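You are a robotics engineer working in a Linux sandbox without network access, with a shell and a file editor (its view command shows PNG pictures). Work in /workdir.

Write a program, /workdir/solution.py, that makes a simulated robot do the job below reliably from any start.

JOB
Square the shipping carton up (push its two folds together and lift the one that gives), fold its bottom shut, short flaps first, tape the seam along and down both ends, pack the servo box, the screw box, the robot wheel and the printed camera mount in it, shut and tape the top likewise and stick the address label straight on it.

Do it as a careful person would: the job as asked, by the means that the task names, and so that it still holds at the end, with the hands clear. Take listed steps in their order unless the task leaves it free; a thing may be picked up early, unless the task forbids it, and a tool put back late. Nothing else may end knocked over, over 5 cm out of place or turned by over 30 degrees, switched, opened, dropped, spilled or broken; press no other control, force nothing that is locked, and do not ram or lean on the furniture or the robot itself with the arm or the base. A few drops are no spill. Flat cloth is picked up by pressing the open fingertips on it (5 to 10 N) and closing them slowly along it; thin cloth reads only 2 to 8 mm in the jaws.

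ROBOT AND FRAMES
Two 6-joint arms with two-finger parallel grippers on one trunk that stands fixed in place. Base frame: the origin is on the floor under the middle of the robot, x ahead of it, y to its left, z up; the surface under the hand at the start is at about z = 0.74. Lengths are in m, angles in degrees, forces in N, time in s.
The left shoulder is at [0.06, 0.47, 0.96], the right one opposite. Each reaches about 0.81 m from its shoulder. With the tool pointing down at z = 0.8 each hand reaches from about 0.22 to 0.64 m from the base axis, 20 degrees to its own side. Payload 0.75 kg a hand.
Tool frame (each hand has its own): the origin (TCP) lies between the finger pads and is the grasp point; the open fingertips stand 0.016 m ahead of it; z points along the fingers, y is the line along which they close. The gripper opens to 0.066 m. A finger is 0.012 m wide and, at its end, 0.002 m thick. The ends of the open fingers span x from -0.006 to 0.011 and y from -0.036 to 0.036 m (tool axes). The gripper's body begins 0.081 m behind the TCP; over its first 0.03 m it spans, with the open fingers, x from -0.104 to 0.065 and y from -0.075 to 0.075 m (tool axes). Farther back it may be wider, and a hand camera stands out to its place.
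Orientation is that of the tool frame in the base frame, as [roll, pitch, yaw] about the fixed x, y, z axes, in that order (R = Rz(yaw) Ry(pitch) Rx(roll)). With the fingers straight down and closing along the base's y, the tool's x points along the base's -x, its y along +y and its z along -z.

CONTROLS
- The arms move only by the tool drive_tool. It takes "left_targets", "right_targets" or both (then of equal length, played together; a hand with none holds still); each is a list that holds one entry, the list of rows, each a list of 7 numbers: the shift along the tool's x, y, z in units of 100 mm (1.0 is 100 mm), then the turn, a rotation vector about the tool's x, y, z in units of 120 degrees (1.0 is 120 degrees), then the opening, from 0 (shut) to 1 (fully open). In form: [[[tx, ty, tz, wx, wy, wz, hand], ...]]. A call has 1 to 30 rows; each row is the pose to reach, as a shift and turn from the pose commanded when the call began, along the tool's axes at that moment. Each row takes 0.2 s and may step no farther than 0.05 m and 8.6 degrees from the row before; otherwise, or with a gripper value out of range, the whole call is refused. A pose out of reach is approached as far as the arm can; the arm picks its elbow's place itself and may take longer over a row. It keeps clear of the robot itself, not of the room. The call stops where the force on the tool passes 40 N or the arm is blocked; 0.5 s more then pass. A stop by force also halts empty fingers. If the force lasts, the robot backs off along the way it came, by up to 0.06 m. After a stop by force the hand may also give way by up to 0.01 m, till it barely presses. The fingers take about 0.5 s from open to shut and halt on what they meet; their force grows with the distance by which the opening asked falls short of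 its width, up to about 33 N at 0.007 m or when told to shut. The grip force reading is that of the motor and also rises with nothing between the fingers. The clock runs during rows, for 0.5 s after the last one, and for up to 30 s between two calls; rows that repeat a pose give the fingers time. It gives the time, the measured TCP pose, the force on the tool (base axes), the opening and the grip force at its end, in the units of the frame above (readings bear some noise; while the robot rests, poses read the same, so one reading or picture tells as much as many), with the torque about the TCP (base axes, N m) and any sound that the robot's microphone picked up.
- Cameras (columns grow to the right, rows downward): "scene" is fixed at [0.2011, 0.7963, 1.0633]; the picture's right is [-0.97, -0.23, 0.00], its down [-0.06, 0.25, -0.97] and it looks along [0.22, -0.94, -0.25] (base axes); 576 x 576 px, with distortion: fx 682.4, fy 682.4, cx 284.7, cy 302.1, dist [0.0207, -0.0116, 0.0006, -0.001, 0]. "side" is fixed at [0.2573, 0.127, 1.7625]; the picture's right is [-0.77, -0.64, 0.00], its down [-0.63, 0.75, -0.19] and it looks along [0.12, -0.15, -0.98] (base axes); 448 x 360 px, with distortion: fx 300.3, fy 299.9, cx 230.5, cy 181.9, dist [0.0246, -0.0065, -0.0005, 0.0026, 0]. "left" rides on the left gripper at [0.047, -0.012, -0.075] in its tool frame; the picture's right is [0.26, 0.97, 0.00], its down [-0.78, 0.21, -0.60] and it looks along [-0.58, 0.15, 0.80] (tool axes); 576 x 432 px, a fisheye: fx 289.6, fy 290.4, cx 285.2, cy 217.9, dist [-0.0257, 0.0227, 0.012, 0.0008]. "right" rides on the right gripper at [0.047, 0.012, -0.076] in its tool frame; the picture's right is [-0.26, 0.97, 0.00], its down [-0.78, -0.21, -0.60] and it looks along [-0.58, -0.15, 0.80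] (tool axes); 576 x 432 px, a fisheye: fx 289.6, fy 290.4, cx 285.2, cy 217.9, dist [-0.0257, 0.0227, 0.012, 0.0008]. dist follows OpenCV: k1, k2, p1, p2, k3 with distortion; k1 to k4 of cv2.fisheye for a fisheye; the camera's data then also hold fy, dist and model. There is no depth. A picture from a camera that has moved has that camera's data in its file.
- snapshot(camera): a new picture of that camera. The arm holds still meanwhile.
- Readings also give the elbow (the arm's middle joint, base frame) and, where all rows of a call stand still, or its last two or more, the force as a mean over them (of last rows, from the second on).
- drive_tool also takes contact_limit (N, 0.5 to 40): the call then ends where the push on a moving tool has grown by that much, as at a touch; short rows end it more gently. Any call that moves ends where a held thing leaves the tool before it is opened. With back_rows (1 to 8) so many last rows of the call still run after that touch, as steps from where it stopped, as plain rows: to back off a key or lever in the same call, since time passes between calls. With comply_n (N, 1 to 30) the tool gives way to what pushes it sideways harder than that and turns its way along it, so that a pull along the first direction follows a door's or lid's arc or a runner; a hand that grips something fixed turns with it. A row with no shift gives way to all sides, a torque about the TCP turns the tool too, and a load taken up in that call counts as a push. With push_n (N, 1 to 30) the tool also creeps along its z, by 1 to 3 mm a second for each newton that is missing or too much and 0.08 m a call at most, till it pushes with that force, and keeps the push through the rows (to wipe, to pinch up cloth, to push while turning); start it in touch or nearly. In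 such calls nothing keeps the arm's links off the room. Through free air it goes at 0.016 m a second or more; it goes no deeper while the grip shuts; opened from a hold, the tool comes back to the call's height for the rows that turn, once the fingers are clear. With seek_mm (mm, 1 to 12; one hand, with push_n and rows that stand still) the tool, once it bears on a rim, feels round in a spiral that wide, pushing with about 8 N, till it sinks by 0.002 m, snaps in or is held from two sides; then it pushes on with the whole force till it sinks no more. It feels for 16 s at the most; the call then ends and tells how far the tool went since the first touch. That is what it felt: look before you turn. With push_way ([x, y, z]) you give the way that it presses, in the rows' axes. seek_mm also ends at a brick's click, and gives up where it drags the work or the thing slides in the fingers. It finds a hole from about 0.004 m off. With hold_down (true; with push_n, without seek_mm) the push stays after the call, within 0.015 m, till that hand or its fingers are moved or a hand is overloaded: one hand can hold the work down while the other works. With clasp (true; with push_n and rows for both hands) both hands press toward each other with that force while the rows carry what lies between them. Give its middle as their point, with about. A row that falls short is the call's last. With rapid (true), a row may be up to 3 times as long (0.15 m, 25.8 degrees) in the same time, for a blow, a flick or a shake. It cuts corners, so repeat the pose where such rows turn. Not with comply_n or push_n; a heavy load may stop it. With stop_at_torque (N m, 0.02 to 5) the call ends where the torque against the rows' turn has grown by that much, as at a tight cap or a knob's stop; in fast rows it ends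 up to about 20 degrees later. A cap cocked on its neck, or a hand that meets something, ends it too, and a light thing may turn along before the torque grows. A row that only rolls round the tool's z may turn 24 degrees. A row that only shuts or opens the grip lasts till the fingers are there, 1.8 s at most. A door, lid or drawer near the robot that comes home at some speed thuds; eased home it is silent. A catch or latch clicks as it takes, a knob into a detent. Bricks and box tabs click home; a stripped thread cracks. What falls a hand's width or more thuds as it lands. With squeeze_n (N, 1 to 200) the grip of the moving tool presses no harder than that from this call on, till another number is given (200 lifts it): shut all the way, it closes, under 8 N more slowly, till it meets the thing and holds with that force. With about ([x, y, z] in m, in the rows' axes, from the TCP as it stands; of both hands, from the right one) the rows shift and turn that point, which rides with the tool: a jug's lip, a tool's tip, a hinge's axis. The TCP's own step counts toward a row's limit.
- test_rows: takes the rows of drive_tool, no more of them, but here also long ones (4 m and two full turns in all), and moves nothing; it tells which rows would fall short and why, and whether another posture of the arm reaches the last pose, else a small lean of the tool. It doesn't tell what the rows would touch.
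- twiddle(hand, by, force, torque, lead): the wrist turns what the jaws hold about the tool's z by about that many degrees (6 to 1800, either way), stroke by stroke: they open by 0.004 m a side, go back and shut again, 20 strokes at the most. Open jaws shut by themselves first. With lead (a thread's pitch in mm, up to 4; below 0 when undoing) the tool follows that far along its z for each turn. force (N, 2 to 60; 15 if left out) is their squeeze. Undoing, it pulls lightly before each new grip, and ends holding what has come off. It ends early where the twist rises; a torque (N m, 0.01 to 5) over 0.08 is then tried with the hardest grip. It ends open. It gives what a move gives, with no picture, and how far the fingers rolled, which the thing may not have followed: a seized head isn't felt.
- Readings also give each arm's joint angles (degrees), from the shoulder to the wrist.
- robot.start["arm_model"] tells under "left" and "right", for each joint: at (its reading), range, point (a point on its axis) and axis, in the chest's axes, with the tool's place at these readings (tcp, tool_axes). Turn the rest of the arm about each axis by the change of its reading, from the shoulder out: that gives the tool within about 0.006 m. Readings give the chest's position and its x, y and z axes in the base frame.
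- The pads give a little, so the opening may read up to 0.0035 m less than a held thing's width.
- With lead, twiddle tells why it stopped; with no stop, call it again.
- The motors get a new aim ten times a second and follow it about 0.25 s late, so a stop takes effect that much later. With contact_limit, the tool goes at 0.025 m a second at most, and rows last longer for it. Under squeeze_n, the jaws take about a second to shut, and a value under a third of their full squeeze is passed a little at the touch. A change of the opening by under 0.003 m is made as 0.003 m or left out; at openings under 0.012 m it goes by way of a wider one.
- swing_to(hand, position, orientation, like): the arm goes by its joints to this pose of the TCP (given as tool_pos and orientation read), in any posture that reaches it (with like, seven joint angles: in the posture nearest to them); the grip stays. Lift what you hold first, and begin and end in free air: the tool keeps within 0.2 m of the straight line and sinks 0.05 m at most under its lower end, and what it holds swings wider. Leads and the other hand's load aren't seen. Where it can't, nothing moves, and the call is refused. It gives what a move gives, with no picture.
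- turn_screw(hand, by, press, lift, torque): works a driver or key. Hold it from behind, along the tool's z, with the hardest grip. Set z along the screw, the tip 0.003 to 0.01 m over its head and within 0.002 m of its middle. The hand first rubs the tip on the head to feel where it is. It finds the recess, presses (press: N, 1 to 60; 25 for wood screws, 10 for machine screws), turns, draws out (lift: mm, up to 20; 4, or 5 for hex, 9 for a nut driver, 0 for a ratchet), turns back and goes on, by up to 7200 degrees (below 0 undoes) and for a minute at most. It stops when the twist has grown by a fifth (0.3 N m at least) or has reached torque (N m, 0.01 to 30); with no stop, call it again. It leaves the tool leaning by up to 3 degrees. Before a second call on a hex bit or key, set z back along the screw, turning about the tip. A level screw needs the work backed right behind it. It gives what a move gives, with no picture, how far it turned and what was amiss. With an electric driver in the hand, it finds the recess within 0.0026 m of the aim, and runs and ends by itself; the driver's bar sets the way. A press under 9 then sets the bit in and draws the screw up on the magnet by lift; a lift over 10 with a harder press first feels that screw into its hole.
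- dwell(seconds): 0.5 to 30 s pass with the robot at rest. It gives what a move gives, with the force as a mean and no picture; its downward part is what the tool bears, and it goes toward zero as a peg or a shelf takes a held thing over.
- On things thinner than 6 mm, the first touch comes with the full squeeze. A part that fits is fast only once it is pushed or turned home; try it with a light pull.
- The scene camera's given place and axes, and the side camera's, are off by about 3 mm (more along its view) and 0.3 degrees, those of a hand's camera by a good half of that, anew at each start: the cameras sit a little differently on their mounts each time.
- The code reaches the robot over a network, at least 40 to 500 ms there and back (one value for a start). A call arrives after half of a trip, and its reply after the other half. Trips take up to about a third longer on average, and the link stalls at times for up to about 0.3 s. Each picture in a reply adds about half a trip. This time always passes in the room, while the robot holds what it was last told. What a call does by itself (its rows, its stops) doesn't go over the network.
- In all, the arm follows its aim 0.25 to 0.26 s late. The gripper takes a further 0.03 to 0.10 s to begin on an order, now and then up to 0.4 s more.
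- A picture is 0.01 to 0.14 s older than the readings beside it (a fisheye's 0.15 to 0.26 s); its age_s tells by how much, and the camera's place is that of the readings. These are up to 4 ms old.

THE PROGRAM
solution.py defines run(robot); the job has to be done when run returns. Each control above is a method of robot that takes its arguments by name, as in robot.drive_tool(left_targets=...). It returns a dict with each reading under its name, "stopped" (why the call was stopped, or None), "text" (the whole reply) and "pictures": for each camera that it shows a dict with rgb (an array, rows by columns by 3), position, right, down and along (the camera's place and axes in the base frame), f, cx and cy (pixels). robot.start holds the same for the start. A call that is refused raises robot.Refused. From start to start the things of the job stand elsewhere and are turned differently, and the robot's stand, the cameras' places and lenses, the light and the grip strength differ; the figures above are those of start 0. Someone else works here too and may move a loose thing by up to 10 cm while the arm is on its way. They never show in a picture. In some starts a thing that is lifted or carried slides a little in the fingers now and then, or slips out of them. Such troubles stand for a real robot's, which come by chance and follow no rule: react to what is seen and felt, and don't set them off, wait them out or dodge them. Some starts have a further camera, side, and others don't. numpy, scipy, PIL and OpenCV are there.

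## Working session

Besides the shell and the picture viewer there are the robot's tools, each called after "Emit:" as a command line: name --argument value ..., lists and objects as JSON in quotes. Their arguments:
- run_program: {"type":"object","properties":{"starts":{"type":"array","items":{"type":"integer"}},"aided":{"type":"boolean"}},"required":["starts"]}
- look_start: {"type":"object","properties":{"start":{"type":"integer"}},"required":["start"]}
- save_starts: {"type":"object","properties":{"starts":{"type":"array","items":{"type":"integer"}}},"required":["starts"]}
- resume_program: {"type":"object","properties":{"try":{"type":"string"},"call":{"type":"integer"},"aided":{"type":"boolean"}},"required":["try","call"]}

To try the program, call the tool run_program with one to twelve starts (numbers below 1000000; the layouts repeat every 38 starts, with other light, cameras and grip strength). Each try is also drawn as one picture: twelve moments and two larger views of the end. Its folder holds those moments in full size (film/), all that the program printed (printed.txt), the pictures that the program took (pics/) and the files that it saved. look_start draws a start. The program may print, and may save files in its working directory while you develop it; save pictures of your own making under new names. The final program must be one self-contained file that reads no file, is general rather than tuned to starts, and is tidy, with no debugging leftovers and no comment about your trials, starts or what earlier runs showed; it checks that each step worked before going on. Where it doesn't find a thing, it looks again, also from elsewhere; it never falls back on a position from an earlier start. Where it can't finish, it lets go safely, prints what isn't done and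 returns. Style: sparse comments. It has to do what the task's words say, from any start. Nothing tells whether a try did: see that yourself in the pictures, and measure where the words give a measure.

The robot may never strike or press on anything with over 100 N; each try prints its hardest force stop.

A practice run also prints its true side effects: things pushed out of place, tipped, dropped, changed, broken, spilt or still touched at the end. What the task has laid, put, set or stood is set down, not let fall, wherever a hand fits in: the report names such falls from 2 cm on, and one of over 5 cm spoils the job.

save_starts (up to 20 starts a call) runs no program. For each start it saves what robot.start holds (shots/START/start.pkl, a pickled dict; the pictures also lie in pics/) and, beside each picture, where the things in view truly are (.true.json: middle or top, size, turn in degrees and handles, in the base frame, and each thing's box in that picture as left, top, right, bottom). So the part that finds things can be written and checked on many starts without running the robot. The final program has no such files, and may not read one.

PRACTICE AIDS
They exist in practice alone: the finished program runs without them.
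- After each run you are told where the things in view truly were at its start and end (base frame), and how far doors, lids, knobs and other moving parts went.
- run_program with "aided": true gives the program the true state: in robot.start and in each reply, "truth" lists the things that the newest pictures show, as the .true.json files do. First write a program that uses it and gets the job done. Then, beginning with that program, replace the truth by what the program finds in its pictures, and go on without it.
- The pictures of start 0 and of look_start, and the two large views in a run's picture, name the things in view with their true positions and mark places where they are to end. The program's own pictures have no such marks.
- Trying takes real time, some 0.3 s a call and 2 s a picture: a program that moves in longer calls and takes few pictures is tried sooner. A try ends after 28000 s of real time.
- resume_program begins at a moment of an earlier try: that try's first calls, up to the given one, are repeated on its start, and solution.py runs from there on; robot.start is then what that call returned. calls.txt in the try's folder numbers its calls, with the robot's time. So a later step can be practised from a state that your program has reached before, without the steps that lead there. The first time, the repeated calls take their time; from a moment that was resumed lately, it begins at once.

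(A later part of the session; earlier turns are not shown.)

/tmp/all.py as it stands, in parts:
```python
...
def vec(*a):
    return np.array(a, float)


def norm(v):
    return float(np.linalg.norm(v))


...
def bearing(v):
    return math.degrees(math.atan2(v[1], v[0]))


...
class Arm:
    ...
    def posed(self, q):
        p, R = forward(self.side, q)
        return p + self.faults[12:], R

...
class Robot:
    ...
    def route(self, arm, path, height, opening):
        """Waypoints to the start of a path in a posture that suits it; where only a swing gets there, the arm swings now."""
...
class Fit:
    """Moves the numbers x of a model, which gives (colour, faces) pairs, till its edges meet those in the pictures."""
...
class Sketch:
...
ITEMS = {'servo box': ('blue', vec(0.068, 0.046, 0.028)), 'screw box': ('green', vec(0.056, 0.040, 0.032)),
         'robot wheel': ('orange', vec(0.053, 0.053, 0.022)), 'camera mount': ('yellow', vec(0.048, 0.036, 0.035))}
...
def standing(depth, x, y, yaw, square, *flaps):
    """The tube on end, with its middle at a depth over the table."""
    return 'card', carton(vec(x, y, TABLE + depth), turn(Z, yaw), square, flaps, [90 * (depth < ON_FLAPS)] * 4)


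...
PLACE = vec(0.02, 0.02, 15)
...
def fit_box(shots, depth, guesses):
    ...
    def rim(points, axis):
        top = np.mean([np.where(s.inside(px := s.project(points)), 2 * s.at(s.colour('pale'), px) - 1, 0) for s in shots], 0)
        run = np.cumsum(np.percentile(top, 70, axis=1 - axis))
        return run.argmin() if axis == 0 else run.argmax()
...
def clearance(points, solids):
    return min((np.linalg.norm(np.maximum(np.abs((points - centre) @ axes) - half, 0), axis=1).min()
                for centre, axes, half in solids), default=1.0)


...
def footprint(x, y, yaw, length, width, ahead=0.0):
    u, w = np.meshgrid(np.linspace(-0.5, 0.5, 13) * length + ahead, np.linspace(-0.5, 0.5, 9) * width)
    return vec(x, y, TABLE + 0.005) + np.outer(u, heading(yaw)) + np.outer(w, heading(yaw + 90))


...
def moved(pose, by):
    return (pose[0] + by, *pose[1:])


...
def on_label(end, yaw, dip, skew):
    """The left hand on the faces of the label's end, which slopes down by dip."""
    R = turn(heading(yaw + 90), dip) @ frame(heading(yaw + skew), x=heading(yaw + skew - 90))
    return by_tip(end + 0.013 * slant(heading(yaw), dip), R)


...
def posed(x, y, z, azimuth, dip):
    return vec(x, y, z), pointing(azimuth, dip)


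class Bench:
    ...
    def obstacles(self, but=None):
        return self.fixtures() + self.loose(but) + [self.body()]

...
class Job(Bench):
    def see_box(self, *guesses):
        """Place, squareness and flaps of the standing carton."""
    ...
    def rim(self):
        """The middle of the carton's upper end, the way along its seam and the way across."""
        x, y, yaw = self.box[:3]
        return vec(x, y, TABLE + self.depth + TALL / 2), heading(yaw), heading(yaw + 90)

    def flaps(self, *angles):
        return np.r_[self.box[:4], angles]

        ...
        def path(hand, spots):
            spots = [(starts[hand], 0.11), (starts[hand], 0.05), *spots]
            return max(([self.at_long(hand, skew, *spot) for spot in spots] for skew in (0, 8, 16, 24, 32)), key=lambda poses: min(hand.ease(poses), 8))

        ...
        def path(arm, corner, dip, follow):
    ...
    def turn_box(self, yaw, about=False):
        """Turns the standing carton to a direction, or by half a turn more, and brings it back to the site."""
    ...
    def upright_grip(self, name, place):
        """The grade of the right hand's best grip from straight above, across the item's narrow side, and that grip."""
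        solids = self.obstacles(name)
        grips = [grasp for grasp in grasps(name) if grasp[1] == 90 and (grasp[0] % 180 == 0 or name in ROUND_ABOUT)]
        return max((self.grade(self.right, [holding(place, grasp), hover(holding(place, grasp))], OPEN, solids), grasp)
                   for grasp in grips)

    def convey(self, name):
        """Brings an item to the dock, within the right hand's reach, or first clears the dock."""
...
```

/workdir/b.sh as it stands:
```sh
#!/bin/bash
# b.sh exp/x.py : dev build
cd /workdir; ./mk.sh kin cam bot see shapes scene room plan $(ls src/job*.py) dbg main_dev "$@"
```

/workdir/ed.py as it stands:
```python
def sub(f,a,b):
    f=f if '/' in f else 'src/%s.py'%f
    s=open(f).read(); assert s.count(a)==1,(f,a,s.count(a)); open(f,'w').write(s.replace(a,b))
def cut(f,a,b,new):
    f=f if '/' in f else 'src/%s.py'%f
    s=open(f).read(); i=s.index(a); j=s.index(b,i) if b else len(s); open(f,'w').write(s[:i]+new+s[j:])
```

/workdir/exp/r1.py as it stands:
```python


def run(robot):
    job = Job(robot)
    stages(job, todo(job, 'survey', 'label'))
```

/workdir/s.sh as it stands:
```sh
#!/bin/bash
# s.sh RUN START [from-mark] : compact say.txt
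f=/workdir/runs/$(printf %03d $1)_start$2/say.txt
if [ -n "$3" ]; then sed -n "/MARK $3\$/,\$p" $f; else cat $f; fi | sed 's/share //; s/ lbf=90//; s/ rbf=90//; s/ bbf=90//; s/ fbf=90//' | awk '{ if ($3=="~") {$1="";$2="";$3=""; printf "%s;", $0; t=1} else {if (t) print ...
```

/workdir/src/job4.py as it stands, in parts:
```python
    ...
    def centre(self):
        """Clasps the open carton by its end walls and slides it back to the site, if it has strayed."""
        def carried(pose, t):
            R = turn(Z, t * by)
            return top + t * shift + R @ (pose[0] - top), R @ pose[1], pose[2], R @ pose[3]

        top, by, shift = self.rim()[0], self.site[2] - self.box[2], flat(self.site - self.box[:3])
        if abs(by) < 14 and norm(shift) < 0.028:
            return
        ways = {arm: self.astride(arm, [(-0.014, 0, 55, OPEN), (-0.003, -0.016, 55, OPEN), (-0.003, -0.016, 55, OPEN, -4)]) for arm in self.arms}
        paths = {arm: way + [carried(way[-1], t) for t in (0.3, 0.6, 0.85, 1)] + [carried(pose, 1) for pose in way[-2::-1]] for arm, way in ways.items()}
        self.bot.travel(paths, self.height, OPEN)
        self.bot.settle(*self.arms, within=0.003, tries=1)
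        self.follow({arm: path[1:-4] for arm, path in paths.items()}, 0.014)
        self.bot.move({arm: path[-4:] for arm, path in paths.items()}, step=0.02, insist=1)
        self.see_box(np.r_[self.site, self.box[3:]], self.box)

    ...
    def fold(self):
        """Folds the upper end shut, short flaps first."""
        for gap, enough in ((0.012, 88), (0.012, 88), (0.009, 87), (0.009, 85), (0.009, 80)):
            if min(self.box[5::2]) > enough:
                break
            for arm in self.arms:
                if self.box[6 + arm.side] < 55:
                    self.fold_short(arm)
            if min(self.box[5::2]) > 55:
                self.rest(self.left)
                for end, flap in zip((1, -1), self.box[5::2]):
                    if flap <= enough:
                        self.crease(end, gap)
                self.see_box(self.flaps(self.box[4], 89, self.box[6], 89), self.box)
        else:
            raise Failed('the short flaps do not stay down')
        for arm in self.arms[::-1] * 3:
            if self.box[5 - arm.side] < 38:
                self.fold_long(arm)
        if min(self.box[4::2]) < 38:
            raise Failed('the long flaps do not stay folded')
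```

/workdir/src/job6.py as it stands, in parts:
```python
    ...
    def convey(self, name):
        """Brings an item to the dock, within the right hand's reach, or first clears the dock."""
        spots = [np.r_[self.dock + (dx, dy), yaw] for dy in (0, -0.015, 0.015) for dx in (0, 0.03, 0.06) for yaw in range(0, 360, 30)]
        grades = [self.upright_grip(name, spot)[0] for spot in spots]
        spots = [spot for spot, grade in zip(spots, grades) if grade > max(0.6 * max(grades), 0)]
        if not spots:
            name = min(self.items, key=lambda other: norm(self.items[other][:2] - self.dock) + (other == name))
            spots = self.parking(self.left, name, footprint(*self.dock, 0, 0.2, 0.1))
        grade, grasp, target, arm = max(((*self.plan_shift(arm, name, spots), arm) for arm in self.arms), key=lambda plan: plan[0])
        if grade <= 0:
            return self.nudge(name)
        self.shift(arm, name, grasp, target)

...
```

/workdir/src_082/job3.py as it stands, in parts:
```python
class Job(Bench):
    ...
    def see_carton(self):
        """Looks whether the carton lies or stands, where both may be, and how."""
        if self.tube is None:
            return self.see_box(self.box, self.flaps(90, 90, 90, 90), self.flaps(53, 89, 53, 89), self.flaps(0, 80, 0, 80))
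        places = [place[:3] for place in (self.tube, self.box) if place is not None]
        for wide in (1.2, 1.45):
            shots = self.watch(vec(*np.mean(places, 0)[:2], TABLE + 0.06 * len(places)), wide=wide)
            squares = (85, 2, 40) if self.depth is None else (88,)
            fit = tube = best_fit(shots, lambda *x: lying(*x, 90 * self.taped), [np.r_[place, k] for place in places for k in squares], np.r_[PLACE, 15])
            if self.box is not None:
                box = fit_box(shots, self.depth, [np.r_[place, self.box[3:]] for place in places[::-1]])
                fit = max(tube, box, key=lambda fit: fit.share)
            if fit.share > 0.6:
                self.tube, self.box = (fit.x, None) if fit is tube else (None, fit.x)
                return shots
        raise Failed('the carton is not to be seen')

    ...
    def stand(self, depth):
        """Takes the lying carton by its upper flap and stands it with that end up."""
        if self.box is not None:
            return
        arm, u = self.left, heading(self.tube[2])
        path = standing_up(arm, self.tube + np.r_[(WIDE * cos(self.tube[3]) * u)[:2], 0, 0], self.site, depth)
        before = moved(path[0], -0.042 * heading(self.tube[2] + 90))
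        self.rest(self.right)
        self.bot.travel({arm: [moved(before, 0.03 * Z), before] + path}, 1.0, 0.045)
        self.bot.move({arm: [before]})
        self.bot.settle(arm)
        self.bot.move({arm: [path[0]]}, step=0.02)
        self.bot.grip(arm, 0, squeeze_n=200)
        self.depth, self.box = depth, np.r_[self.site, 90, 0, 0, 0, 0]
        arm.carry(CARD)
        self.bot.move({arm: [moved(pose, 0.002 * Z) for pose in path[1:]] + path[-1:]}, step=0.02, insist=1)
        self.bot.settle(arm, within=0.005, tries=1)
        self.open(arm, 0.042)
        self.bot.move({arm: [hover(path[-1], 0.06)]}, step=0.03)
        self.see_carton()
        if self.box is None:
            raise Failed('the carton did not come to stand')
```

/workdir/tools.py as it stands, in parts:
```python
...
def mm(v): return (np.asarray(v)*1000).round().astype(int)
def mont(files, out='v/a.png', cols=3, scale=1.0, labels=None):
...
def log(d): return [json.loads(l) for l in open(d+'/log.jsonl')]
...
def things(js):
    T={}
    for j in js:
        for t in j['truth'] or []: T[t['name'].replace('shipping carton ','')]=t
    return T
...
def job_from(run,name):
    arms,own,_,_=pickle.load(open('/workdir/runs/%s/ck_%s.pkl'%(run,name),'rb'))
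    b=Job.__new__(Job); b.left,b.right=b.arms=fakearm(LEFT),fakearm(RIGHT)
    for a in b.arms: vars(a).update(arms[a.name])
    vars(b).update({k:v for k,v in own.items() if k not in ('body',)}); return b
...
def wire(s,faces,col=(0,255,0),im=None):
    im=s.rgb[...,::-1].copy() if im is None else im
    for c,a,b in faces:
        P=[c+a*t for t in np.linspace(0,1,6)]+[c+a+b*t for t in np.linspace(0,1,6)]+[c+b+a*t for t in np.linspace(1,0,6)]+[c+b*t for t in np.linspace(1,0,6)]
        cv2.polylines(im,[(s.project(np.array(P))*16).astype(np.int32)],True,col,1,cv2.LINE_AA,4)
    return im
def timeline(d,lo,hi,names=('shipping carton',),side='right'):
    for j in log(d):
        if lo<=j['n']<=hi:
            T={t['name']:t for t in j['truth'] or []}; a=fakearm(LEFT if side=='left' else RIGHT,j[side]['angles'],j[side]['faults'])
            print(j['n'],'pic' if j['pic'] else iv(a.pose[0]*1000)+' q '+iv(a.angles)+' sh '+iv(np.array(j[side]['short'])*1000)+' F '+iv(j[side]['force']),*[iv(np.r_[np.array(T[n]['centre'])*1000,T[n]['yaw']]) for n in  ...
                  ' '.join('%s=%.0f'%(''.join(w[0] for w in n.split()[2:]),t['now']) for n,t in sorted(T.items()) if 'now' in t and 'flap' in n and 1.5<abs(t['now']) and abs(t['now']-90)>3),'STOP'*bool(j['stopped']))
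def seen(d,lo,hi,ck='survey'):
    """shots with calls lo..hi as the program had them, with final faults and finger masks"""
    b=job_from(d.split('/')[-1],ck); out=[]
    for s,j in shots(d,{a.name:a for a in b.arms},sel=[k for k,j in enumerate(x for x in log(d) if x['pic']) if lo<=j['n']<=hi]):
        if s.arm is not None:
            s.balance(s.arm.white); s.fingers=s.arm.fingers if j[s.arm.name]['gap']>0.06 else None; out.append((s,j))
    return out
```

View /workdir/v/a.png

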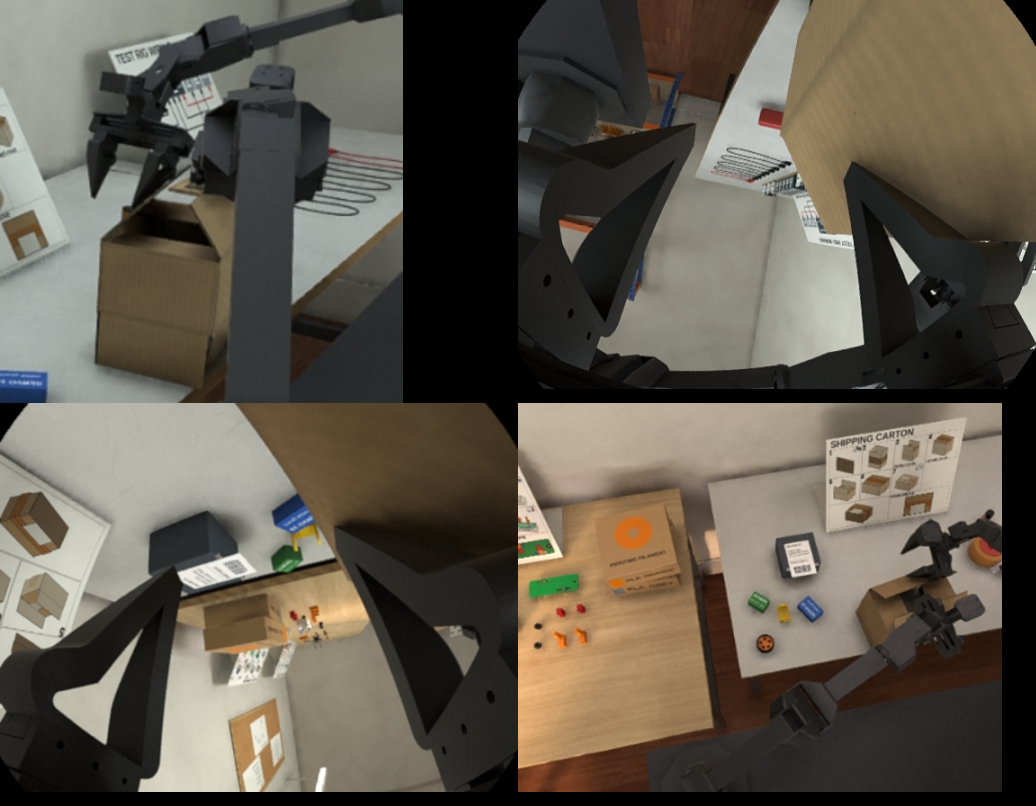

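```bash
cd /workdir; for s in 8 10 22 36 61 66 72 16 18; do echo -n "$s: "; sed -n '/MARK stood/,/MARK folded$/p' runs/084_start$s/say.txt | grep "fold_long\|fold_short" | sed 's/^[0-9]* #//; s/fold_//; s/[lr][tw]f*=[-0-9]*//g; s/,866//' | awk '{ if ($2=="long") gsub(/[lr]bf=[0-9]*/,""); printf "%s | ", $0}' | tr -s ' '; echo; done
```

```text
8: 205 short (301,-114 -84) lbf=64 | 238 short (302,-168 -81) lbf=64 rbf=64 | 277 long (286,-165 -85) bbf=16 fbf=21 ftf=8 | 310 long (298,-118 -91) bbf=16 fbf=52 ftf=9 | 331 long (310,-129 -99) bbf=52 fbf=52 ftf=7 | 
10: 102 short (276,-123 -81) lbf=65 | 135 short (270,-172 -83) lbf=65 rbf=64 | 154 short (269,-151 -82) lbf=65 rbf=63 | 203 long (256,-151 -84) bbf=15 fbf=20 | 223 long (259,-124 -96) bbf=15 fbf=53 ftf=9 | 244 long (267,-137 -104) bbf=52 fbf=53 | 
22: 138 short (336,-150 -83) | 171 short (323,-170 -82) rbf=64 | 204 short (303,-136 -84) lbf=64 rbf=64 | 254 long (399,-146 -77) bbf=17 fbf=21 ftf=8 | 287 long (329,-132 -87) bbf=17 fbf=53 ftf=9 | 322 long (310,-149 -92) bbf=52 fbf=52 ftf=7 | 
36: 214 short (277,-121 -83) lbf=64 | 247 short (275,-173 -82) lbf=64 rbf=64 | 302 long (257,-180 -87) bbf=14 fbf=19 | 334 long (278,-121 -93) bbf=14 fbf=53 ftf=8 | 355 long (289,-133 -101) bbf=52 fbf=52 | 
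61: 79 short (274,-115 -84) lbf=65 | 112 short (279,-170 -82) lbf=64 rbf=64 | 148 long (266,-165 -89) bbf=15 fbf=20 ftf=7 | 167 long (268,-143 -100) bbf=15 fbf=52 ftf=8 | 202 long (278,-157 -88) bbf=52 fbf=52 ftf=5 | 
66: 123 short (288,-135 -76) lbf=67 | 142 short (292,-160 -76) lbf=66 rbf=64 | 178 long (268,-160 -79) bbf=15 fbf=26 ftf=6 | 212 long (295,-121 -93) bbf=15 fbf=53 ftf=9 | 232 long (308,-133 -103) bbf=53 fbf=53 ftf=8 | 
72: 99 short (296,-121 -86) lbf=64 | 118 short (299,-142 -87) lbf=64 rbf=64 | 157 long (279,-139 -91) bbf=16 fbf=22 ftf=8 | 176 long (283,-117 -101) bbf=16 fbf=52 ftf=9 | 211 long (300,-154 -89) bbf=52 fbf=52 ftf=6 | 
16: 127 short (268,-120 -85) lbf=65 | 146 short (270,-139 -85) lbf=65 rbf=64 | 183 long (284,-141 -98) bbf=52 | 217 long (275,-120 -93) bbf=52 fbf=52 | 
18: 133 short (268,-148 -82) lbf=65 | 152 short (270,-166 -81) lbf=64 rbf=64 | 190 long (281,-165 -91) bbf=52 | 211 long (283,-134 -104) bbf=52 fbf=53 ftf=2 | 
```

```bash
cd /workdir; cat > /tmp/e.py <<'E'
import sys; sys.path.insert(0,'/workdir')
from ed import *
sub('job4','''        for arm in self.arms[::-1] * 3:
''','''        for arm in [self.left] * 3 + [self.right] * 3:
''')
sub('job4','''        if abs(by) < 14 and norm(shift) < 0.028:
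            return
''','''        if abs(by) < 14 and norm(shift) < 0.028:
            return
        if abs(by) > 40:
            return self.turn_box(self.site[2])
''')
sub('job3','''            return self.see_box(self.box, self.flaps(90, 90, 90, 90), self.flaps(53, 89, 53, 89), self.flaps(0, 80, 0, 80))
''','''            return self.see_box(self.box, self.flaps(90, 90, 90, 90), self.flaps(53, 89, 53, 89), self.flaps(0, 80, 0, 80),
                                *(self.box + by * np.eye(8)[2] for by in (-40, 40, -85, 85)))
''')
E
python3 /tmp/e.py; sed -n '/^def seen/,$p' tools.py; sed -n '/^def overlay/,/^def spot/p' src/see.py; python3 -c "
from tools import *
import time
d='runs/084_start64'
b=job_from('084_start64','failed_folded')
S=seen(d,254,255)
S=[s[0] if isinstance(s,tuple) else s for s in S]; print(len(S),b.box)
t=time.time(); f=fit_box(S,0.126,[b.box,b.flaps(53,89,53,89)]+[b.box+by*np.eye(8)[2] for by in (-40,40,-85,85)]); print(f.x,f.share,time.time()-t)
"
```

```text
def seen(d,lo,hi,ck='survey'):
    """shots with calls lo..hi as the program had them, with final faults and finger masks"""
    b=job_from(d.split('/')[-1],ck); out=[]
    for s,j in shots(d,{a.name:a for a in b.arms},sel=[k for k,j in enumerate(x for x in log(d) if x['pic']) if lo<=j['n']<=hi]):
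        if s.arm is not None:
            s.balance(s.arm.white); s.fingers=s.arm.fingers if j[s.arm.name]['gap']>0.06 else None; out.append((s,j))
    return out
def overlay(shots, model, x, steps):
    """Moves the first numbers of a model, in ever smaller steps, to where it covers most of its colour and least else."""
    def cover(x):
        corners = np.einsum('kj,ijl->ikl', rim, model(x)[1])
        total = 0
        for shot, worth in zip(shots, worths):
            mask = np.zeros(worth.shape, np.uint8)
            for face in (4 * shot.project(corners)).astype(np.int32):
                cv2.fillPoly(mask, [face], 1, shift=4)
            total += worth[mask > 0].sum()
        return total

    rim = np.array([(1, *k) for k in ((0, 0), (0.5, 0), (1, 0), (1, 0.5), (1, 1), (0.5, 1), (0, 1), (0, 0.5))])
    worths = [((2 * shot.colour(model(x)[0]) - 1) * (1 - (0 if shot.fingers is None else shot.fingers)))[::4, ::4] for shot in shots]
    best, moves = (cover(x), np.array(x, float)), np.eye(len(x))[:len(steps)] * np.array(steps)[:, None]
    for scale in (1, 1, 1, 1, 0.5, 0.5, 0.5, 0.25, 0.25):
        for move in moves * scale:
            best = max([best] + [(cover(best[1] + k * move), best[1] + k * move) for k in (-1, 1)], key=lambda b: b[0])
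    return best[1]


def spot(shots, colour, z, patches, area, yaws, pitch=0.003):
2 [  0.4233  -0.1478 -77.8195  86.2562   2.4905  88.8852  -2.2723  96.2239]
[ 0.4816 -0.1314  2.4664 87.6854 21.1746 96.7187 20.3537 90.3058] 0.7763975155279503 1.0892488956451416
```

```bash
cd /workdir; for s in 67 18; do grep -B2 -A2 "force on the tool" runs/084_start$s/say.txt | cut -c1-150; echo; done; grep -B8 -A8 "out of reach" runs/084_start71/say.txt | cut -c1-130; ./s.sh 84 61 folded | sed '/MARK sealed/q' | grep -v " fit " | cut -c1-200
```

```text
98 #55 drag
101 #58 fit 441,-92,-90 share 0.95 (438,-93,742 -90) lw=2
111 #63 STOP stopped in row 1 (left hand): the force on the tool passed its limit at 40 N (the readings
152 #86 bend
156 #89 fit 437,-92,-89,3 share 0.94 (434,-94,742 -89) lw=2

145 #86 fit 385,-194,-67,84 share 0.86 (385,-190,742 -67) lw=84
145 #86 MARK square
162 #95 STOP stopped in row 2 (left hand): the force on the tool passed its limit at 45 N (the readings
167 #100 fit 431,-179,-86,90 share 0.47 (307,-183,866 -84) lw=87
167 #100 fit 384,-182,-85,88,-8,1,0,0 share 0.82 (307,-183,866 -84) lw=87

700 #477 bend_long (280,-139,792 93) bbf=90 btf=-30 fbf=90 ftf=-22 lw=88
704 #480 fit 357,-131,-87,92,-23,-1,-29,2 share 0.91 (280,-139,792 93) btf=-30 ftf=-22 lbf=90 lw=88 rbf=90
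704 #480 spread (280,-139,792 93) btf=-30 ftf=-22 lbf=90 lw=88 rbf=90
734 #495 pick l servo True (180, 102) 434,182,1 435,182,793
750 #502 shift l servo True (180, 102) 275,55,270 278,57,771
756 #505 fit 357,-131,-87,92,-23,-1,-28,3 share 0.92 (280,-139,792 93) btf=-30 ftf=-22 lbf=90 lw=88 rbf=90
765 #511 pick r servo False (180, 90) 273,77,348 278,57,771
765 #511 spread (280,-139,792 93) bbf=90 btf=-30 fbf=90 ftf=-22 lbf=90 rbf=90
772 #513 FAILED Failed('the servo box is out of reach')
772 #513 MARK failed_servo
815 #542 fit 357,-131,-87,92,-23,-1,-28,3 share 0.87 (280,-139,792 93) btf=-30 ftf=-22 lbf=90 lw=88 rbf=90
815 #542 spread (280,-139,792 93) btf=-30 ftf=-22 lbf=90 lw=88 rbf=90
840 #556 pick r servo True (0, 90) 281,61,78 285,57,816
854 #565 lower servo box True 1,-1,-2 357,-131,-87,92,-23,-1,-28,3 (281,-139,794 93) bbf=90 btf=-30 fbf=90 lbf=90 lw=88 rbf=90
863 #570 fit 363,-127,-88,92,-23,-1,-28,3 share 0.87 (286,-133,792 91) btf=-30 ftf=-23 lbf=90 lw=88 rbf=90
863 #570 spread (286,-133,792 91) btf=-30 ftf=-23 lbf=90 lw=88 rbf=90
872 #573 MARK servo
309 #202 MARK folded
315 #206 hold_shut (277,-157,866 -88) bbf=82 fbf=82 ftf=6 lw=87
335 #222 take_gun (276,-157,866 -87) bbf=85 fbf=85 ftf=6 lw=87
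 rip -16,-3,10 phi 36/-1; rip -5,-1,11 phi 35/-0; rip 14,-1,11 phi 36/-0; rip 33,3,11 phi 36/0; rip 53,1,11 phi 35/-0; rip 72,2,11 phi 30/-0; rip 96,1,11 phi 13/0; rip 126,-3,-38 phi 9/-1; snap 129,-5
369 #262 tape (276,-157,866 -87) lw=87
380 #268 lay_gun (276,-157,866 -87) lw=87
390 #276 hold_shut (277,-159,866 -87) ftf=7 lw=87
410 #292 take_gun (277,-159,866 -87) ftf=7 lw=87
 rip -21,-3,11 phi 41/-2; rip -9,-4,11 phi 35/-1; rip 10,-2,12 phi 36/-1; rip 30,-1,11 phi 36/-0; rip 49,-1,10 phi 35/-0; rip 68,-4,10 phi 30/-1; rip 82,-2,11 phi 22/-0; rip 94,-4,10 phi 13/-0; rip 12
444 #332 tape (278,-159,866 -87) ftf=7 lw=87
455 #338 lay_gun (278,-159,866 -87) lw=87
463 #344 least_tape 0.00
463 #344 least_tape 0.53
512 #375 hold_shut (431,-150,866 87) ftf=8
531 #390 take_gun (431,-150,866 87)
 rip -31,-4,12 phi 34/-1; rip 1,-3,10 phi 36/-1; rip 22,-2,11 phi 36/-1; rip 41,-3,10 phi 35/-1; rip 61,-3,10 phi 30/-1; rip 75,-3,11 phi 22/-1; rip 119,-4,-38 phi 9/-1; rip 119,-14,-50 phi 10/-0; sna
567 #432 tape (434,-148,866 89) lw=88
577 #438 lay_gun (434,-148,866 89) lw=88
587 #445 hold_shut (435,-148,866 89) ftf=9
606 #460 take_gun (435,-148,866 89)
 rip -26,-6,11 phi 35/-1; rip -12,-4,11 phi 35/-0; rip 7,-3,11 phi 36/-0; rip 27,-2,11 phi 36/-0; rip 45,-4,10 phi 35/-0; rip 63,-5,11 phi 30/-1; rip 78,-4,11 phi 22/-0; rip 88,-4,11 phi 13/-0; rip 11
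639 #498 tape (437,-148,866 89) lw=88
649 #504 lay_gun (437,-148,866 89) lw=88
657 #510 least_tape 0.56
657 #510 least_tape 0.52
657 #510 MARK sealed
```

```bash
cd /workdir; cat src/job5.py; sed -n '/^def least_tape/,$p' src/scene.py
```

```text
    def straddle(self, height=0.0, push=FREE):
        """The open left hand with a finger on each long flap."""
        top, u, w = self.rim()
        return (*by_tip(top - 0.062 * u + (height + 0.008) * Z, pointing(self.box[2], 50)), OPEN, push)

    def hold_shut(self):
        arm = self.left
        self.bot.travel({arm: [self.straddle(0.08), self.straddle()]}, self.height, OPEN)
        self.bot.move({arm: [self.straddle(0.055)]})
        self.bot.settle(arm)
        self.bot.move({arm: [self.straddle(0.03, -4 * Z), self.straddle(0.01, -12 * Z), self.straddle(0, -16 * Z)]}, step=0.01, insist=2)

    def gun_arc(self, place, rises):
        """The right hand on the handle while the gun leans by so many degrees on its nose."""
        centre, axes = gun_frame(*place)
        spots = [centre + axes @ GUN_GRIP + 0.23 * ((1 - cos(rise)) * axes[:, 0] / 2 + sin(rise) * Z) for rise in rises]
        arcs = ([(p, pointing(place[2] + skew, dip, 180 * (axes[2, 2] < 0))) for p in spots] for skew in (0, 16, -16) for dip in (75, 90, 105))
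        return max(arcs, key=lambda arc: min(self.right.ease(arc), 3))

    def lift_gun(self, place):
        """Lifts the gun by the end of its handle and lets it swing into line with the hand; False if the grip misses."""
        arm = self.right
        pose, *arc = self.gun_arc(place, (0, 15, 30, 45, 60, 75))
        self.bot.move({arm: [(*hover(pose, 0.05), 0.05)]})
        self.bot.settle(arm)
        if not self.descend(arm, pose):
            return False
        self.bot.grip(arm, 0, squeeze_n=200)
        if not 0.012 < arm.gap < 0.028:
            self.release(arm, pose, OPEN)
            return False
        self.astray = True
        arm.carry(arm.gap)
        hanging = arc[-1][0] + 0.04 * Z, frame(-Z, y=pose[1][:, 1])
        self.bot.move({arm: [(*point, None, 2 * Z) for point in arc] + [moved(arc[-1], 0.04 * Z), hanging]}, step=0.025, insist=1)
        for squeeze in (20, 12, 8, 200):
            self.bot.grip(arm, 0, squeeze_n=squeeze)
        arm.carry(arm.gap, pose, ROLLER, 3.0)
        self.bot.move({arm: [(None, None, None, FREE)]})
        return True

    def take_gun(self):
        arm = self.right
        for _ in range(4):
            (pose,) = self.gun_arc(self.gun, [0])
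            self.bot.travel({arm: [moved(hover(pose, 0.16), 0.04 * heading(self.gun[2])), pose]}, self.height, OPEN)
            before, found = self.gun, find_gun([self.bot.look(arm)], around(self.gun, 0.14))
            if found is None:
                found = find_gun(self.views(zip(OVER_GUN), [arm]))
            self.gun = before if found is None else found
            if found is not None and norm((found - before) * (1, 1, 0.002)) < 0.04 and self.lift_gun(found):
                return
        self.astray = True
        raise Failed('the tape gun could not be taken')

    def lay_gun(self):
        arm = self.right
        arc = self.gun_arc(self.gun, (80, 68, 56, 44, 32, 20, 10, 4, 0))
        self.bot.travel({arm: [moved(arc[0], 0.03 * Z)] + arc}, 1.06)
        arm.carry(arm.width)
        self.bot.move({arm: arc}, step=0.02, insist=1)
        self.release(arm, arc[-1], 0.03)
        self.astray = False

    def topple(self, place):
        """Rolls the gun by its handle from its edge onto a side, where there is room onto its plate."""
        arm, (centre, axes), plans = self.right, gun_frame(*place), []
        spot = centre + axes @ GUN_GRIP
        spot[2] = max(spot[2], TABLE + 0.023)
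        for side, about, dip in itertools.product((-1, 1), (0, 180), (75, 88)):
            way = side * axes[:, 2]
            edge, rolls = flat(spot) + 0.027 * way + TABLE * Z, [turn(np.cross(Z, way), k) for k in (0, 12, 24, 36, 48)]
            path = [(edge + R @ (spot - edge), R @ pointing(place[2], dip) @ turn(Z, about)) for R in rolls]
            room = clearance(footprint(*(centre + 0.08 * way)[:2], place[2], 0.3, 0.1), [self.body()])
            plans.append((min(self.grade(arm, [hover(path[0])] + path, OPEN, [self.body()]), room / 0.01, 0.6) - 0.1 * side, path))
        path = max(plans, key=lambda plan: plan[0])[1]
        self.bot.travel({arm: [hover(path[0])] + path}, self.height, OPEN)
        self.bot.move({arm: [hover(path[0], 0.04)]})
        self.bot.settle(arm)
        if self.descend(arm, path[0]):
            self.bot.grip(arm, 0, squeeze_n=200)
            self.bot.move({arm: path[1:] + [(None, None, OPEN)] * 3}, step=0.01, insist=2)
            away = moved(path[-1], -0.05 * path[-1][1][:, 2])
            self.bot.move({arm: [away, moved(away, 0.06 * Z)]}, step=0.015, insist=1)

    def retrieve_gun(self):
        """Finds the gun where it fell and lays it back where it was taken."""
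        self.rest(self.left)
        for _ in range(5):
            place = find_fallen(self.views(zip(OVER_GUN), [self.right]))
            if place is None:
                break
            place[2] = self.gun[2] + wrap(place[2] - self.gun[2])
            if place[3] % 180:
                self.topple(place)
            elif place[3] == 0 and norm((place[:3] - self.gun) * (1, 1, 0.002)) < 0.035:
                self.gun, self.astray = place[:3], False
                return
            else:
                arc = self.gun_arc(place, (0, 45, 75))
                self.bot.travel({self.right: [hover(arc[0])] + arc}, self.height, OPEN)
                if self.lift_gun(place):
                    return self.lay_gun()
        raise Failed('the tape gun could not be picked up again')

    def rolling(self, along, height, lean, play=0.0, push=FREE):
        """The right hand with the gun's roller at a place by the seam; play is how far its nose has yielded upwards in the grip."""
        top, u, w = self.rim()
        nose = self.right.nose + play * Y
        R = frame(slant(-u, lean), x=-w) @ spun(np.cross(unit(nose), unit(ROLLER)))
        return top + along * u + (height + 0.003) * Z - R @ nose, R, 0, push

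    def see_roller(self, along=None):
        """Finds with the left camera how far the gun has swung aside; along is where its roller bears on the seam."""
        arm, (top, u, w), shot = self.right, self.rim(), self.bot.look(self.left)
        p, R = arm.pose
        centre = p + R @ arm.nose
        if along is not None:
            centre = top + along * u + 0.015 * Z + (centre - top) @ w * w
        up, k = unit(np.cross(centre - shot.eye, w)), np.arange(-90, 91) / 1000
        tape = shot.at(shot.colour('tape'), shot.project(centre + k[:, None, None] * w + k[95:125, None] * up))
        bands = np.convolve(tape.mean(1), np.ones(55), 'same') / 48
        if bands.max() > 0.4:
            arm.nose = arm.nose + X * k[bands > bands.max() - 0.02].mean() / (R[:, 0] @ w)
        return bands.max() > 0.4

    def tape(self):
        """Tapes from the middle of the seam to its right end and down the wall, and cuts."""
        def roll(*where, step=0.012):
            self.bot.move({self.left: [self.straddle(0, hold)], arm: [moved(self.rolling(*where), aside * w)]}, step=step, insist=1)
            heard.append(self.bot.heard)

        def steer():
            return np.clip(aside + 0.7 * (arm.short @ w - aside), -0.02, 0.02)

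        arm, (top, u, w), hold, aside, heard = self.right, self.rim(), -16 * Z, 0.0, []
        self.bot.travel({arm: [self.rolling(0.02, 0.07, 42), self.rolling(0, 0, 33, 0.034), self.rolling(0.122, -0.04, 4)]}, 1.15)
        for height in (0.04, 0.026):
            if not self.see_roller():
                raise Failed('the tape gun is not to be seen')
            roll(-0.024, height, 40, step=0.03)
            self.bot.settle(arm)
        self.see_roller()
        roll(-0.024, 0.012, 40)
        for along, lean in ((-0.022, 34), (-0.008, 34), (0.01, 35), (0.03, 35), (0.05, 34), (0.07, 29), (0.086, 21), (0.098, 12)):
            roll(along, 0.012, lean, 0.034, 1.5 * u - 4.5 * Z)
            self.see_roller(along)
            aside = steer()
        hold = hold + 4 * u
        roll(0.108, 0.012, 5, 0, 2 * u)
        for out, low in ((0.128, -0.014), (0.136, -0.022)):
            roll(out, 0.01, 4, 0, 2 * u)
            wall, aside = 0.12, steer()
            roll(out + max(0, arm.short @ u), low, 3)
            for height in np.linspace(low, -0.039, 4):
                roll(wall, height, 3, 0, -6.5 * u)
                wall, aside = np.clip(wall - arm.short @ u, 0.106, 0.13), steer()
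            if arm.short[2] > -0.006:
                break
        aside = 0.0
        roll(0.138, -0.045, 8, -0.02)
        roll(0.14, -0.038, 50, -0.02, step=0.03)
        self.bot.settle(arm)
        for out, lean, force in ((0.008, 51, 0), (0.002, 52, 4), (0, 53, 6), (0, 56, 6), (-0.003, 52, 8), (-0.003, 48, 8), (-0.005, 55, 9), (-0.005, 60, 9)):
            roll(wall + out, -0.038, lean, -0.02, -force * u)
            if 'snap' in heard[-1]:
                break
        roll(0.16, -0.025, 54, -0.02, step=0.02)
        self.bot.move({self.left: [self.straddle(), self.straddle(0.08)]}, step=0.02, insist=1)

    def see_tape(self):
        """Whether the left and the right half of the seam are taped, each with its tail down the wall."""
        shots = self.see_box(self.flaps(90, 90, 90, 90), self.flaps(53, 90, 53, 90))
        if min(self.box[4::2]) < 72:
            return False, False
        top, u, w = self.rim()
        self.bot.travel({arm: [(top - 0.09 * way - 0.17 * slant(way, 38), pointing(bearing(way), 52))]
                         for arm, way in ((self.left, u), (self.right, -u))}, self.height, OPEN)
        shots += [self.bot.look(arm) for arm in self.arms]
        return [least_tape(shots, top + 0.003 * Z, end * u, w) > 0.12 for end in (-1, 1)]

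    def seal(self):
        """Tapes one half of the seam, turns the carton round and tapes the other."""
        for attempt in range(6):
            left, right = self.see_tape() if attempt or min(self.box[4::2]) > 72 else (False, False)
            if left and right:
                self.taped = True
                return
            self.turn_box(-93, right)
            self.hold_shut()
            self.take_gun()
            self.tape()
            self.lay_gun()
        raise Failed('the seam could not be taped')
def least_tape(shots, top, way, across):
    """By how much the worst stretch of half a seam and its tail is more orange than the card beside it, in its best view."""
    stretches = [(top + k * way, way, Z) for k in (0.01, 0.03, 0.05, 0.07, 0.09)] + [(top + 0.1085 * way - k * Z, Z, way) for k in (0.02, 0.04)]
    contrasts = []
    for middle, along, normal in stretches:
        points = middle + vec(-0.046, -0.038, -0.014, -0.008, 0.008, 0.014, 0.038, 0.046)[:, None, None] * across + np.linspace(-0.006, 0.006, 5)[:, None] * along
        views = [shot.at(shot.a - shot.b, px).mean(1) for shot in shots
                 if shot.inside(px := shot.project(points)).all() and unit(shot.eye - middle) @ normal > 0.2]
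        contrasts.append(max((np.median(view[2:6]) - np.median(view[[0, 1, 6, 7]]) for view in views), default=0))
    return min(contrasts)
```

```bash
cd /workdir; python3 -c "
from tools import *
timeline('runs/084_start67',59,66,side='left'); print()
timeline('runs/084_start18',87,98,side='left')
b=job_from('084_start67','square'); print(b.label,b.items)
b=job_from('084_start18','square'); print(b.label,b.items,b.site)
"; ./s.sh 84 61 folded | sed '/MARK sealed/q' | grep " fit " | cut -c1-100
```

```text
59 437,42,768 q 42,45,88,49,27,15 sh 2,-4,1 F -4,4,4 438,-93,742,-90  
60 438,37,767 q 42,45,87,48,27,16 sh 0,1,2 F -8,7,3 438,-93,742,-90  
61 439,37,768 q 42,45,87,48,27,16 sh 0,1,2 F -8,7,3 438,-93,742,-90  
62 440,34,758 q 42,47,86,52,26,11 sh -2,4,-9 F -19,21,25 438,-93,742,-90  
63 441,32,761 q 42,47,86,52,26,11 sh -2,6,-12 F 5,-4,0 438,-93,742,-90  STOP
64 442,24,765 q 43,47,84,48,27,17 sh -3,1,-9 F -7,7,3 438,-93,742,-90  
65 440,22,767 q 43,47,84,47,27,17 sh -2,3,-10 F -8,7,4 438,-93,742,-90  
66 438,20,767 q 44,47,83,48,27,17 sh 0,6,-10 F -3,4,4 438,-92,742,-90  

87 304,-36,1028 q 64,22,70,-2,61,1 sh 1,0,-1 F 0,-2,-5 385,-190,742,-67  
88 218,-216,925 q 91,62,45,-91,58,30 sh 5,1,0 F 0,2,2 385,-190,742,-67  
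89 218,-217,899 q 91,65,44,-93,58,34 sh 5,2,-3 F 0,16,5 385,-190,742,-67  
90 217,-217,898 q 91,65,45,-94,58,35 sh 6,1,-3 F -1,-1,9 385,-190,742,-67  
91 219,-217,897 q 91,65,44,-92,58,34 sh 4,1,-2 F -3,15,8 385,-190,742,-67  
92 271,-196,892 q 86,61,53,-97,54,39 sh -10,-3,3 F 2,-20,-6 387,-189,742,-67  
93 272,-198,909 q 86,60,53,-98,54,38 sh -11,-1,-13 F 2,-6,2 388,-190,742,-70 bbf=-10 
94 437,-75,1025 q 48,33,67,48,36,-64 sh -24,-10,-44 F 0,5,21 340,-148,854,-88 bbf=-12 
95 434,-77,1025 q 48,33,67,48,36,-62 sh -21,-7,-44 F -1,1,-1 309,-166,896,-79 bbf=-6 STOP
96 428,-81,1024 q 49,33,67,47,36,-61 sh 6,3,1 F -2,3,-4 307,-183,866,-84  
97 405,-60,1048 q 49,27,71,44,41,-57 sh 4,3,-14 F 10,-10,0 307,-183,866,-84  
98 283,-16,1096 q 66,16,66,-2,70,2 sh 6,2,-9 F 0,-1,-5 307,-183,866,-84  
[  0.5922   0.0947 -17.3891] {'servo box': array([0.41, 0.26, 0.  ]), 'screw box': array([  0.3392,   0.1744, 109.1871]), 'robot wheel': array([0.49, 0.16, 0.  ]), 'camera mount': array([ 0.5323,  0.2301, 23.8965])}
[ 0.447   0.0398 -4.9285] {'servo box': array([0.355, 0.14 , 0.   ]), 'screw box': array([  0.3207,   0.238 , 120.4327]), 'robot wheel': array([ 0.446,  0.184, 45.   ]), 'camera mount': array([  0.2795,   0.1613, 161.2149])} [  0.345  -0.155 -82.   ]
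383 #271 fit 351,-157,-87,87,71,85,67,95 0.81 (276,-157,866 -87) ftf=7 lw=87
458 #341 fit 352,-158,-87,87,93,87,91,98 0.80 (278,-159,866 -87) ftf=7 lw=87
483 #357 fit 350,-141,-182,88,92,105,98,115 0.83 (358,-66,866 178) ftf=7 lw=88
504 #370 fit 351,-141,-273,87,93,98,90,124 0.81 (430,-149,866 87) lw=87
581 #441 fit 354,-143,-91,87,87,87,67,93 0.80 (434,-148,866 89) lw=88
653 #507 fit 357,-144,-90,88,87,91,91,93 0.81 (437,-148,866 89) lw=88
```

```bash
cd /workdir; python3 -c "
from tools import *
d='runs/084_start61'
for j in log(d):
    if j['n'] in (270,271,440,441):
        T=things([j]); print(j['n'],{k:v['now'] for k,v in T.items() if 'bottom flap' in k})
b=job_from('084_start61','folded')
ims=[]
for lo,x in ((270,(0.351,-0.157,-87,87,71,85,67,95)),(440,(0.354,-0.143,-91,87,87,87,67,93))):
  S=[s for s,j in seen(d,lo,lo+1)]
  for s in S: ims.append(wire(s,standing(0.126,*x)[1][4:8:2])[60:360,130:460])
  for g in ((90,90,90,90),(53,90,53,90)):
    f=Fit(S,lambda x:[standing(0.126,*x)],np.r_[b.box[:4],g] if lo==270 else np.r_[x[:4],g],np.r_[PLACE,5,[20]*4],(30,20,14,9,6,4,3)); print(f.x,f.share)
mont(ims,cols=4,scale=1)
"
```

```text
270 {'left bottom flap': 90.0, 'front bottom flap': 90.3, 'right bottom flap': 90.0, 'back bottom flap': 90.3}
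271 {'left bottom flap': 90.0, 'front bottom flap': 90.3, 'right bottom flap': 90.0, 'back bottom flap': 90.3}
440 {'right bottom flap': 90.0, 'back bottom flap': 90.3, 'left bottom flap': 90.0, 'front bottom flap': 90.2}
441 {'right bottom flap': 90.0, 'back bottom flap': 90.3, 'left bottom flap': 90.0, 'front bottom flap': 90.2}
[  0.3506  -0.1571 -87.24    87.6341  92.3519  90.5547  88.4436  99.4528] 0.791095890410959
[  0.3507  -0.1571 -87.2403  87.4659  70.8818  85.3765  66.8399  94.7556] 0.8074324324324325
[  0.354   -0.1429 -91.0352  87.3991  87.192   90.6087  93.6004  91.5118] 0.7985074626865671
[  0.3542  -0.143  -91.1229  87.3516  86.7393  89.4981  67.0391  91.6387] 0.7841269841269841
```

View /workdir/v/a.png

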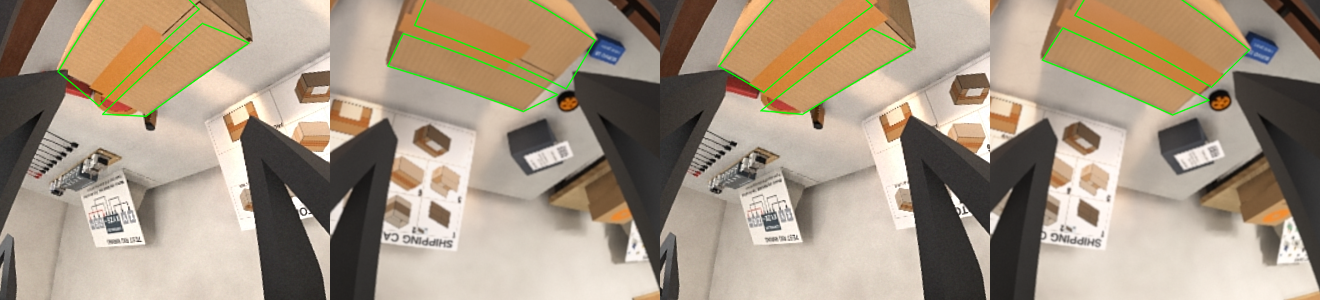

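```bash
cd /workdir; cat > /tmp/e.py <<'E'
import sys; sys.path.insert(0,'/workdir')
from ed import *
sub('job5','if min(self.box[4::2]) < 72:','if min(self.box[4::2]) < 62:')
sub('job5','min(self.box[4::2]) > 72 else','min(self.box[4::2]) > 62 else')
sub('job6','''        grades = [self.upright_grip(name, spot)[0] for spot in spots]
''','''        spots = [spot for spot in spots if clearance(footprint(*spot, *ITEMS[name][1][:2]), self.obstacles(name)) > 0.01]
        grades = [self.upright_grip(name, spot)[0] for spot in spots]
''')
sub('job6','if grade > max(0.6 * max(grades), 0)]','if grade > max(0.6 * max(grades), 0.1)]')
sub('job3','[moved(pose, 0.002 * Z) for pose in path[1:]]','[moved(pose, 0.01 * Z) for pose in path[1:]]')
E
python3 /tmp/e.py; ./b.sh exp/stand_in.py exp/r1.py; cat > t31.py <<'E'
from tools import *
class Fake:
    def __getattr__(s,n): return lambda *a,**k: True
b=job_from('084_start71','upright'); b.box[4::2]=-23,-29; b.bot=Fake(); print(b.items,b.dock)
b.shift=lambda *a:print('shift',a[0].name,*a[1:]); b.nudge=lambda *a:print('nudge',a)
b.convey('servo box')
b=job_from('084_start8','sealed2'); b.bot.move=lambda *a,**k:True; b.bot.swing=lambda *a:print('swing',a[1]) or True
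a=b.left; a.aim=vec(56,39,79,108,-35,15); a.goal=a.posed(a.aim); top,u,w=b.rim(); end=top-0.045*u-0.008*w
w=b.bot.route(a,[on_label(end-k*u+up*Z,bearing(u),dip,-15) for k,up,dip in ((0,.075,20),(.014,.006,25),(.07,.012,25))],0.99,0); print(len(w),[x[0] for x in w])
E
python3 t31.py
```

```text
{'servo box': array([0.435, 0.18 , 0.   ]), 'screw box': array([ 0.2708,  0.1042, 88.5873]), 'robot wheel': array([0.435, 0.28 , 0.   ]), 'camera mount': array([  0.3359,   0.2005, 100.3752])} [0.275 0.04 ]
shift left servo box (180, 102, np.float64(0.046)) [  0.335   0.04  240.   ]Traceback (most recent call last):
  File "/workdir/t31.py", line 7, in <module>
    b=job_from('084_start8','sealed2'); b.bot.move=lambda *a,**k:True; b.bot.swing=lambda *a:print('swing',a[1]) or True
                                        ^^^^^
AttributeError: 'Job' object has no attribute 'bot'. Did you mean: 'box'?
```

```bash
cd /workdir; cat > t31.py <<'E'
from tools import *
b=job_from('084_start8','sealed2'); b.bot=Robot.__new__(Robot); b.bot.move=lambda *a,**k:True; b.bot.swing=lambda *a:print('swing',a[1]) or True
a=b.left; a.aim=vec(56,39,79,108,-35,15); a.goal=a.posed(a.aim); top,u,w=b.rim(); end=top-0.045*u-0.008*w
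w=b.bot.route(a,[on_label(end-k*u+up*Z,bearing(u),dip,-15) for k,up,dip in ((0,.075,20),(.014,.006,25),(.07,.012,25))],0.99,0); print(len(w),[mm(x[0]) for x in w])
E
python3 t31.py
```

```text
swing [45.1607 48.8099 52.7923 73.8504 66.2661  0.8578]
1 [array([377, -97, 920])]
```

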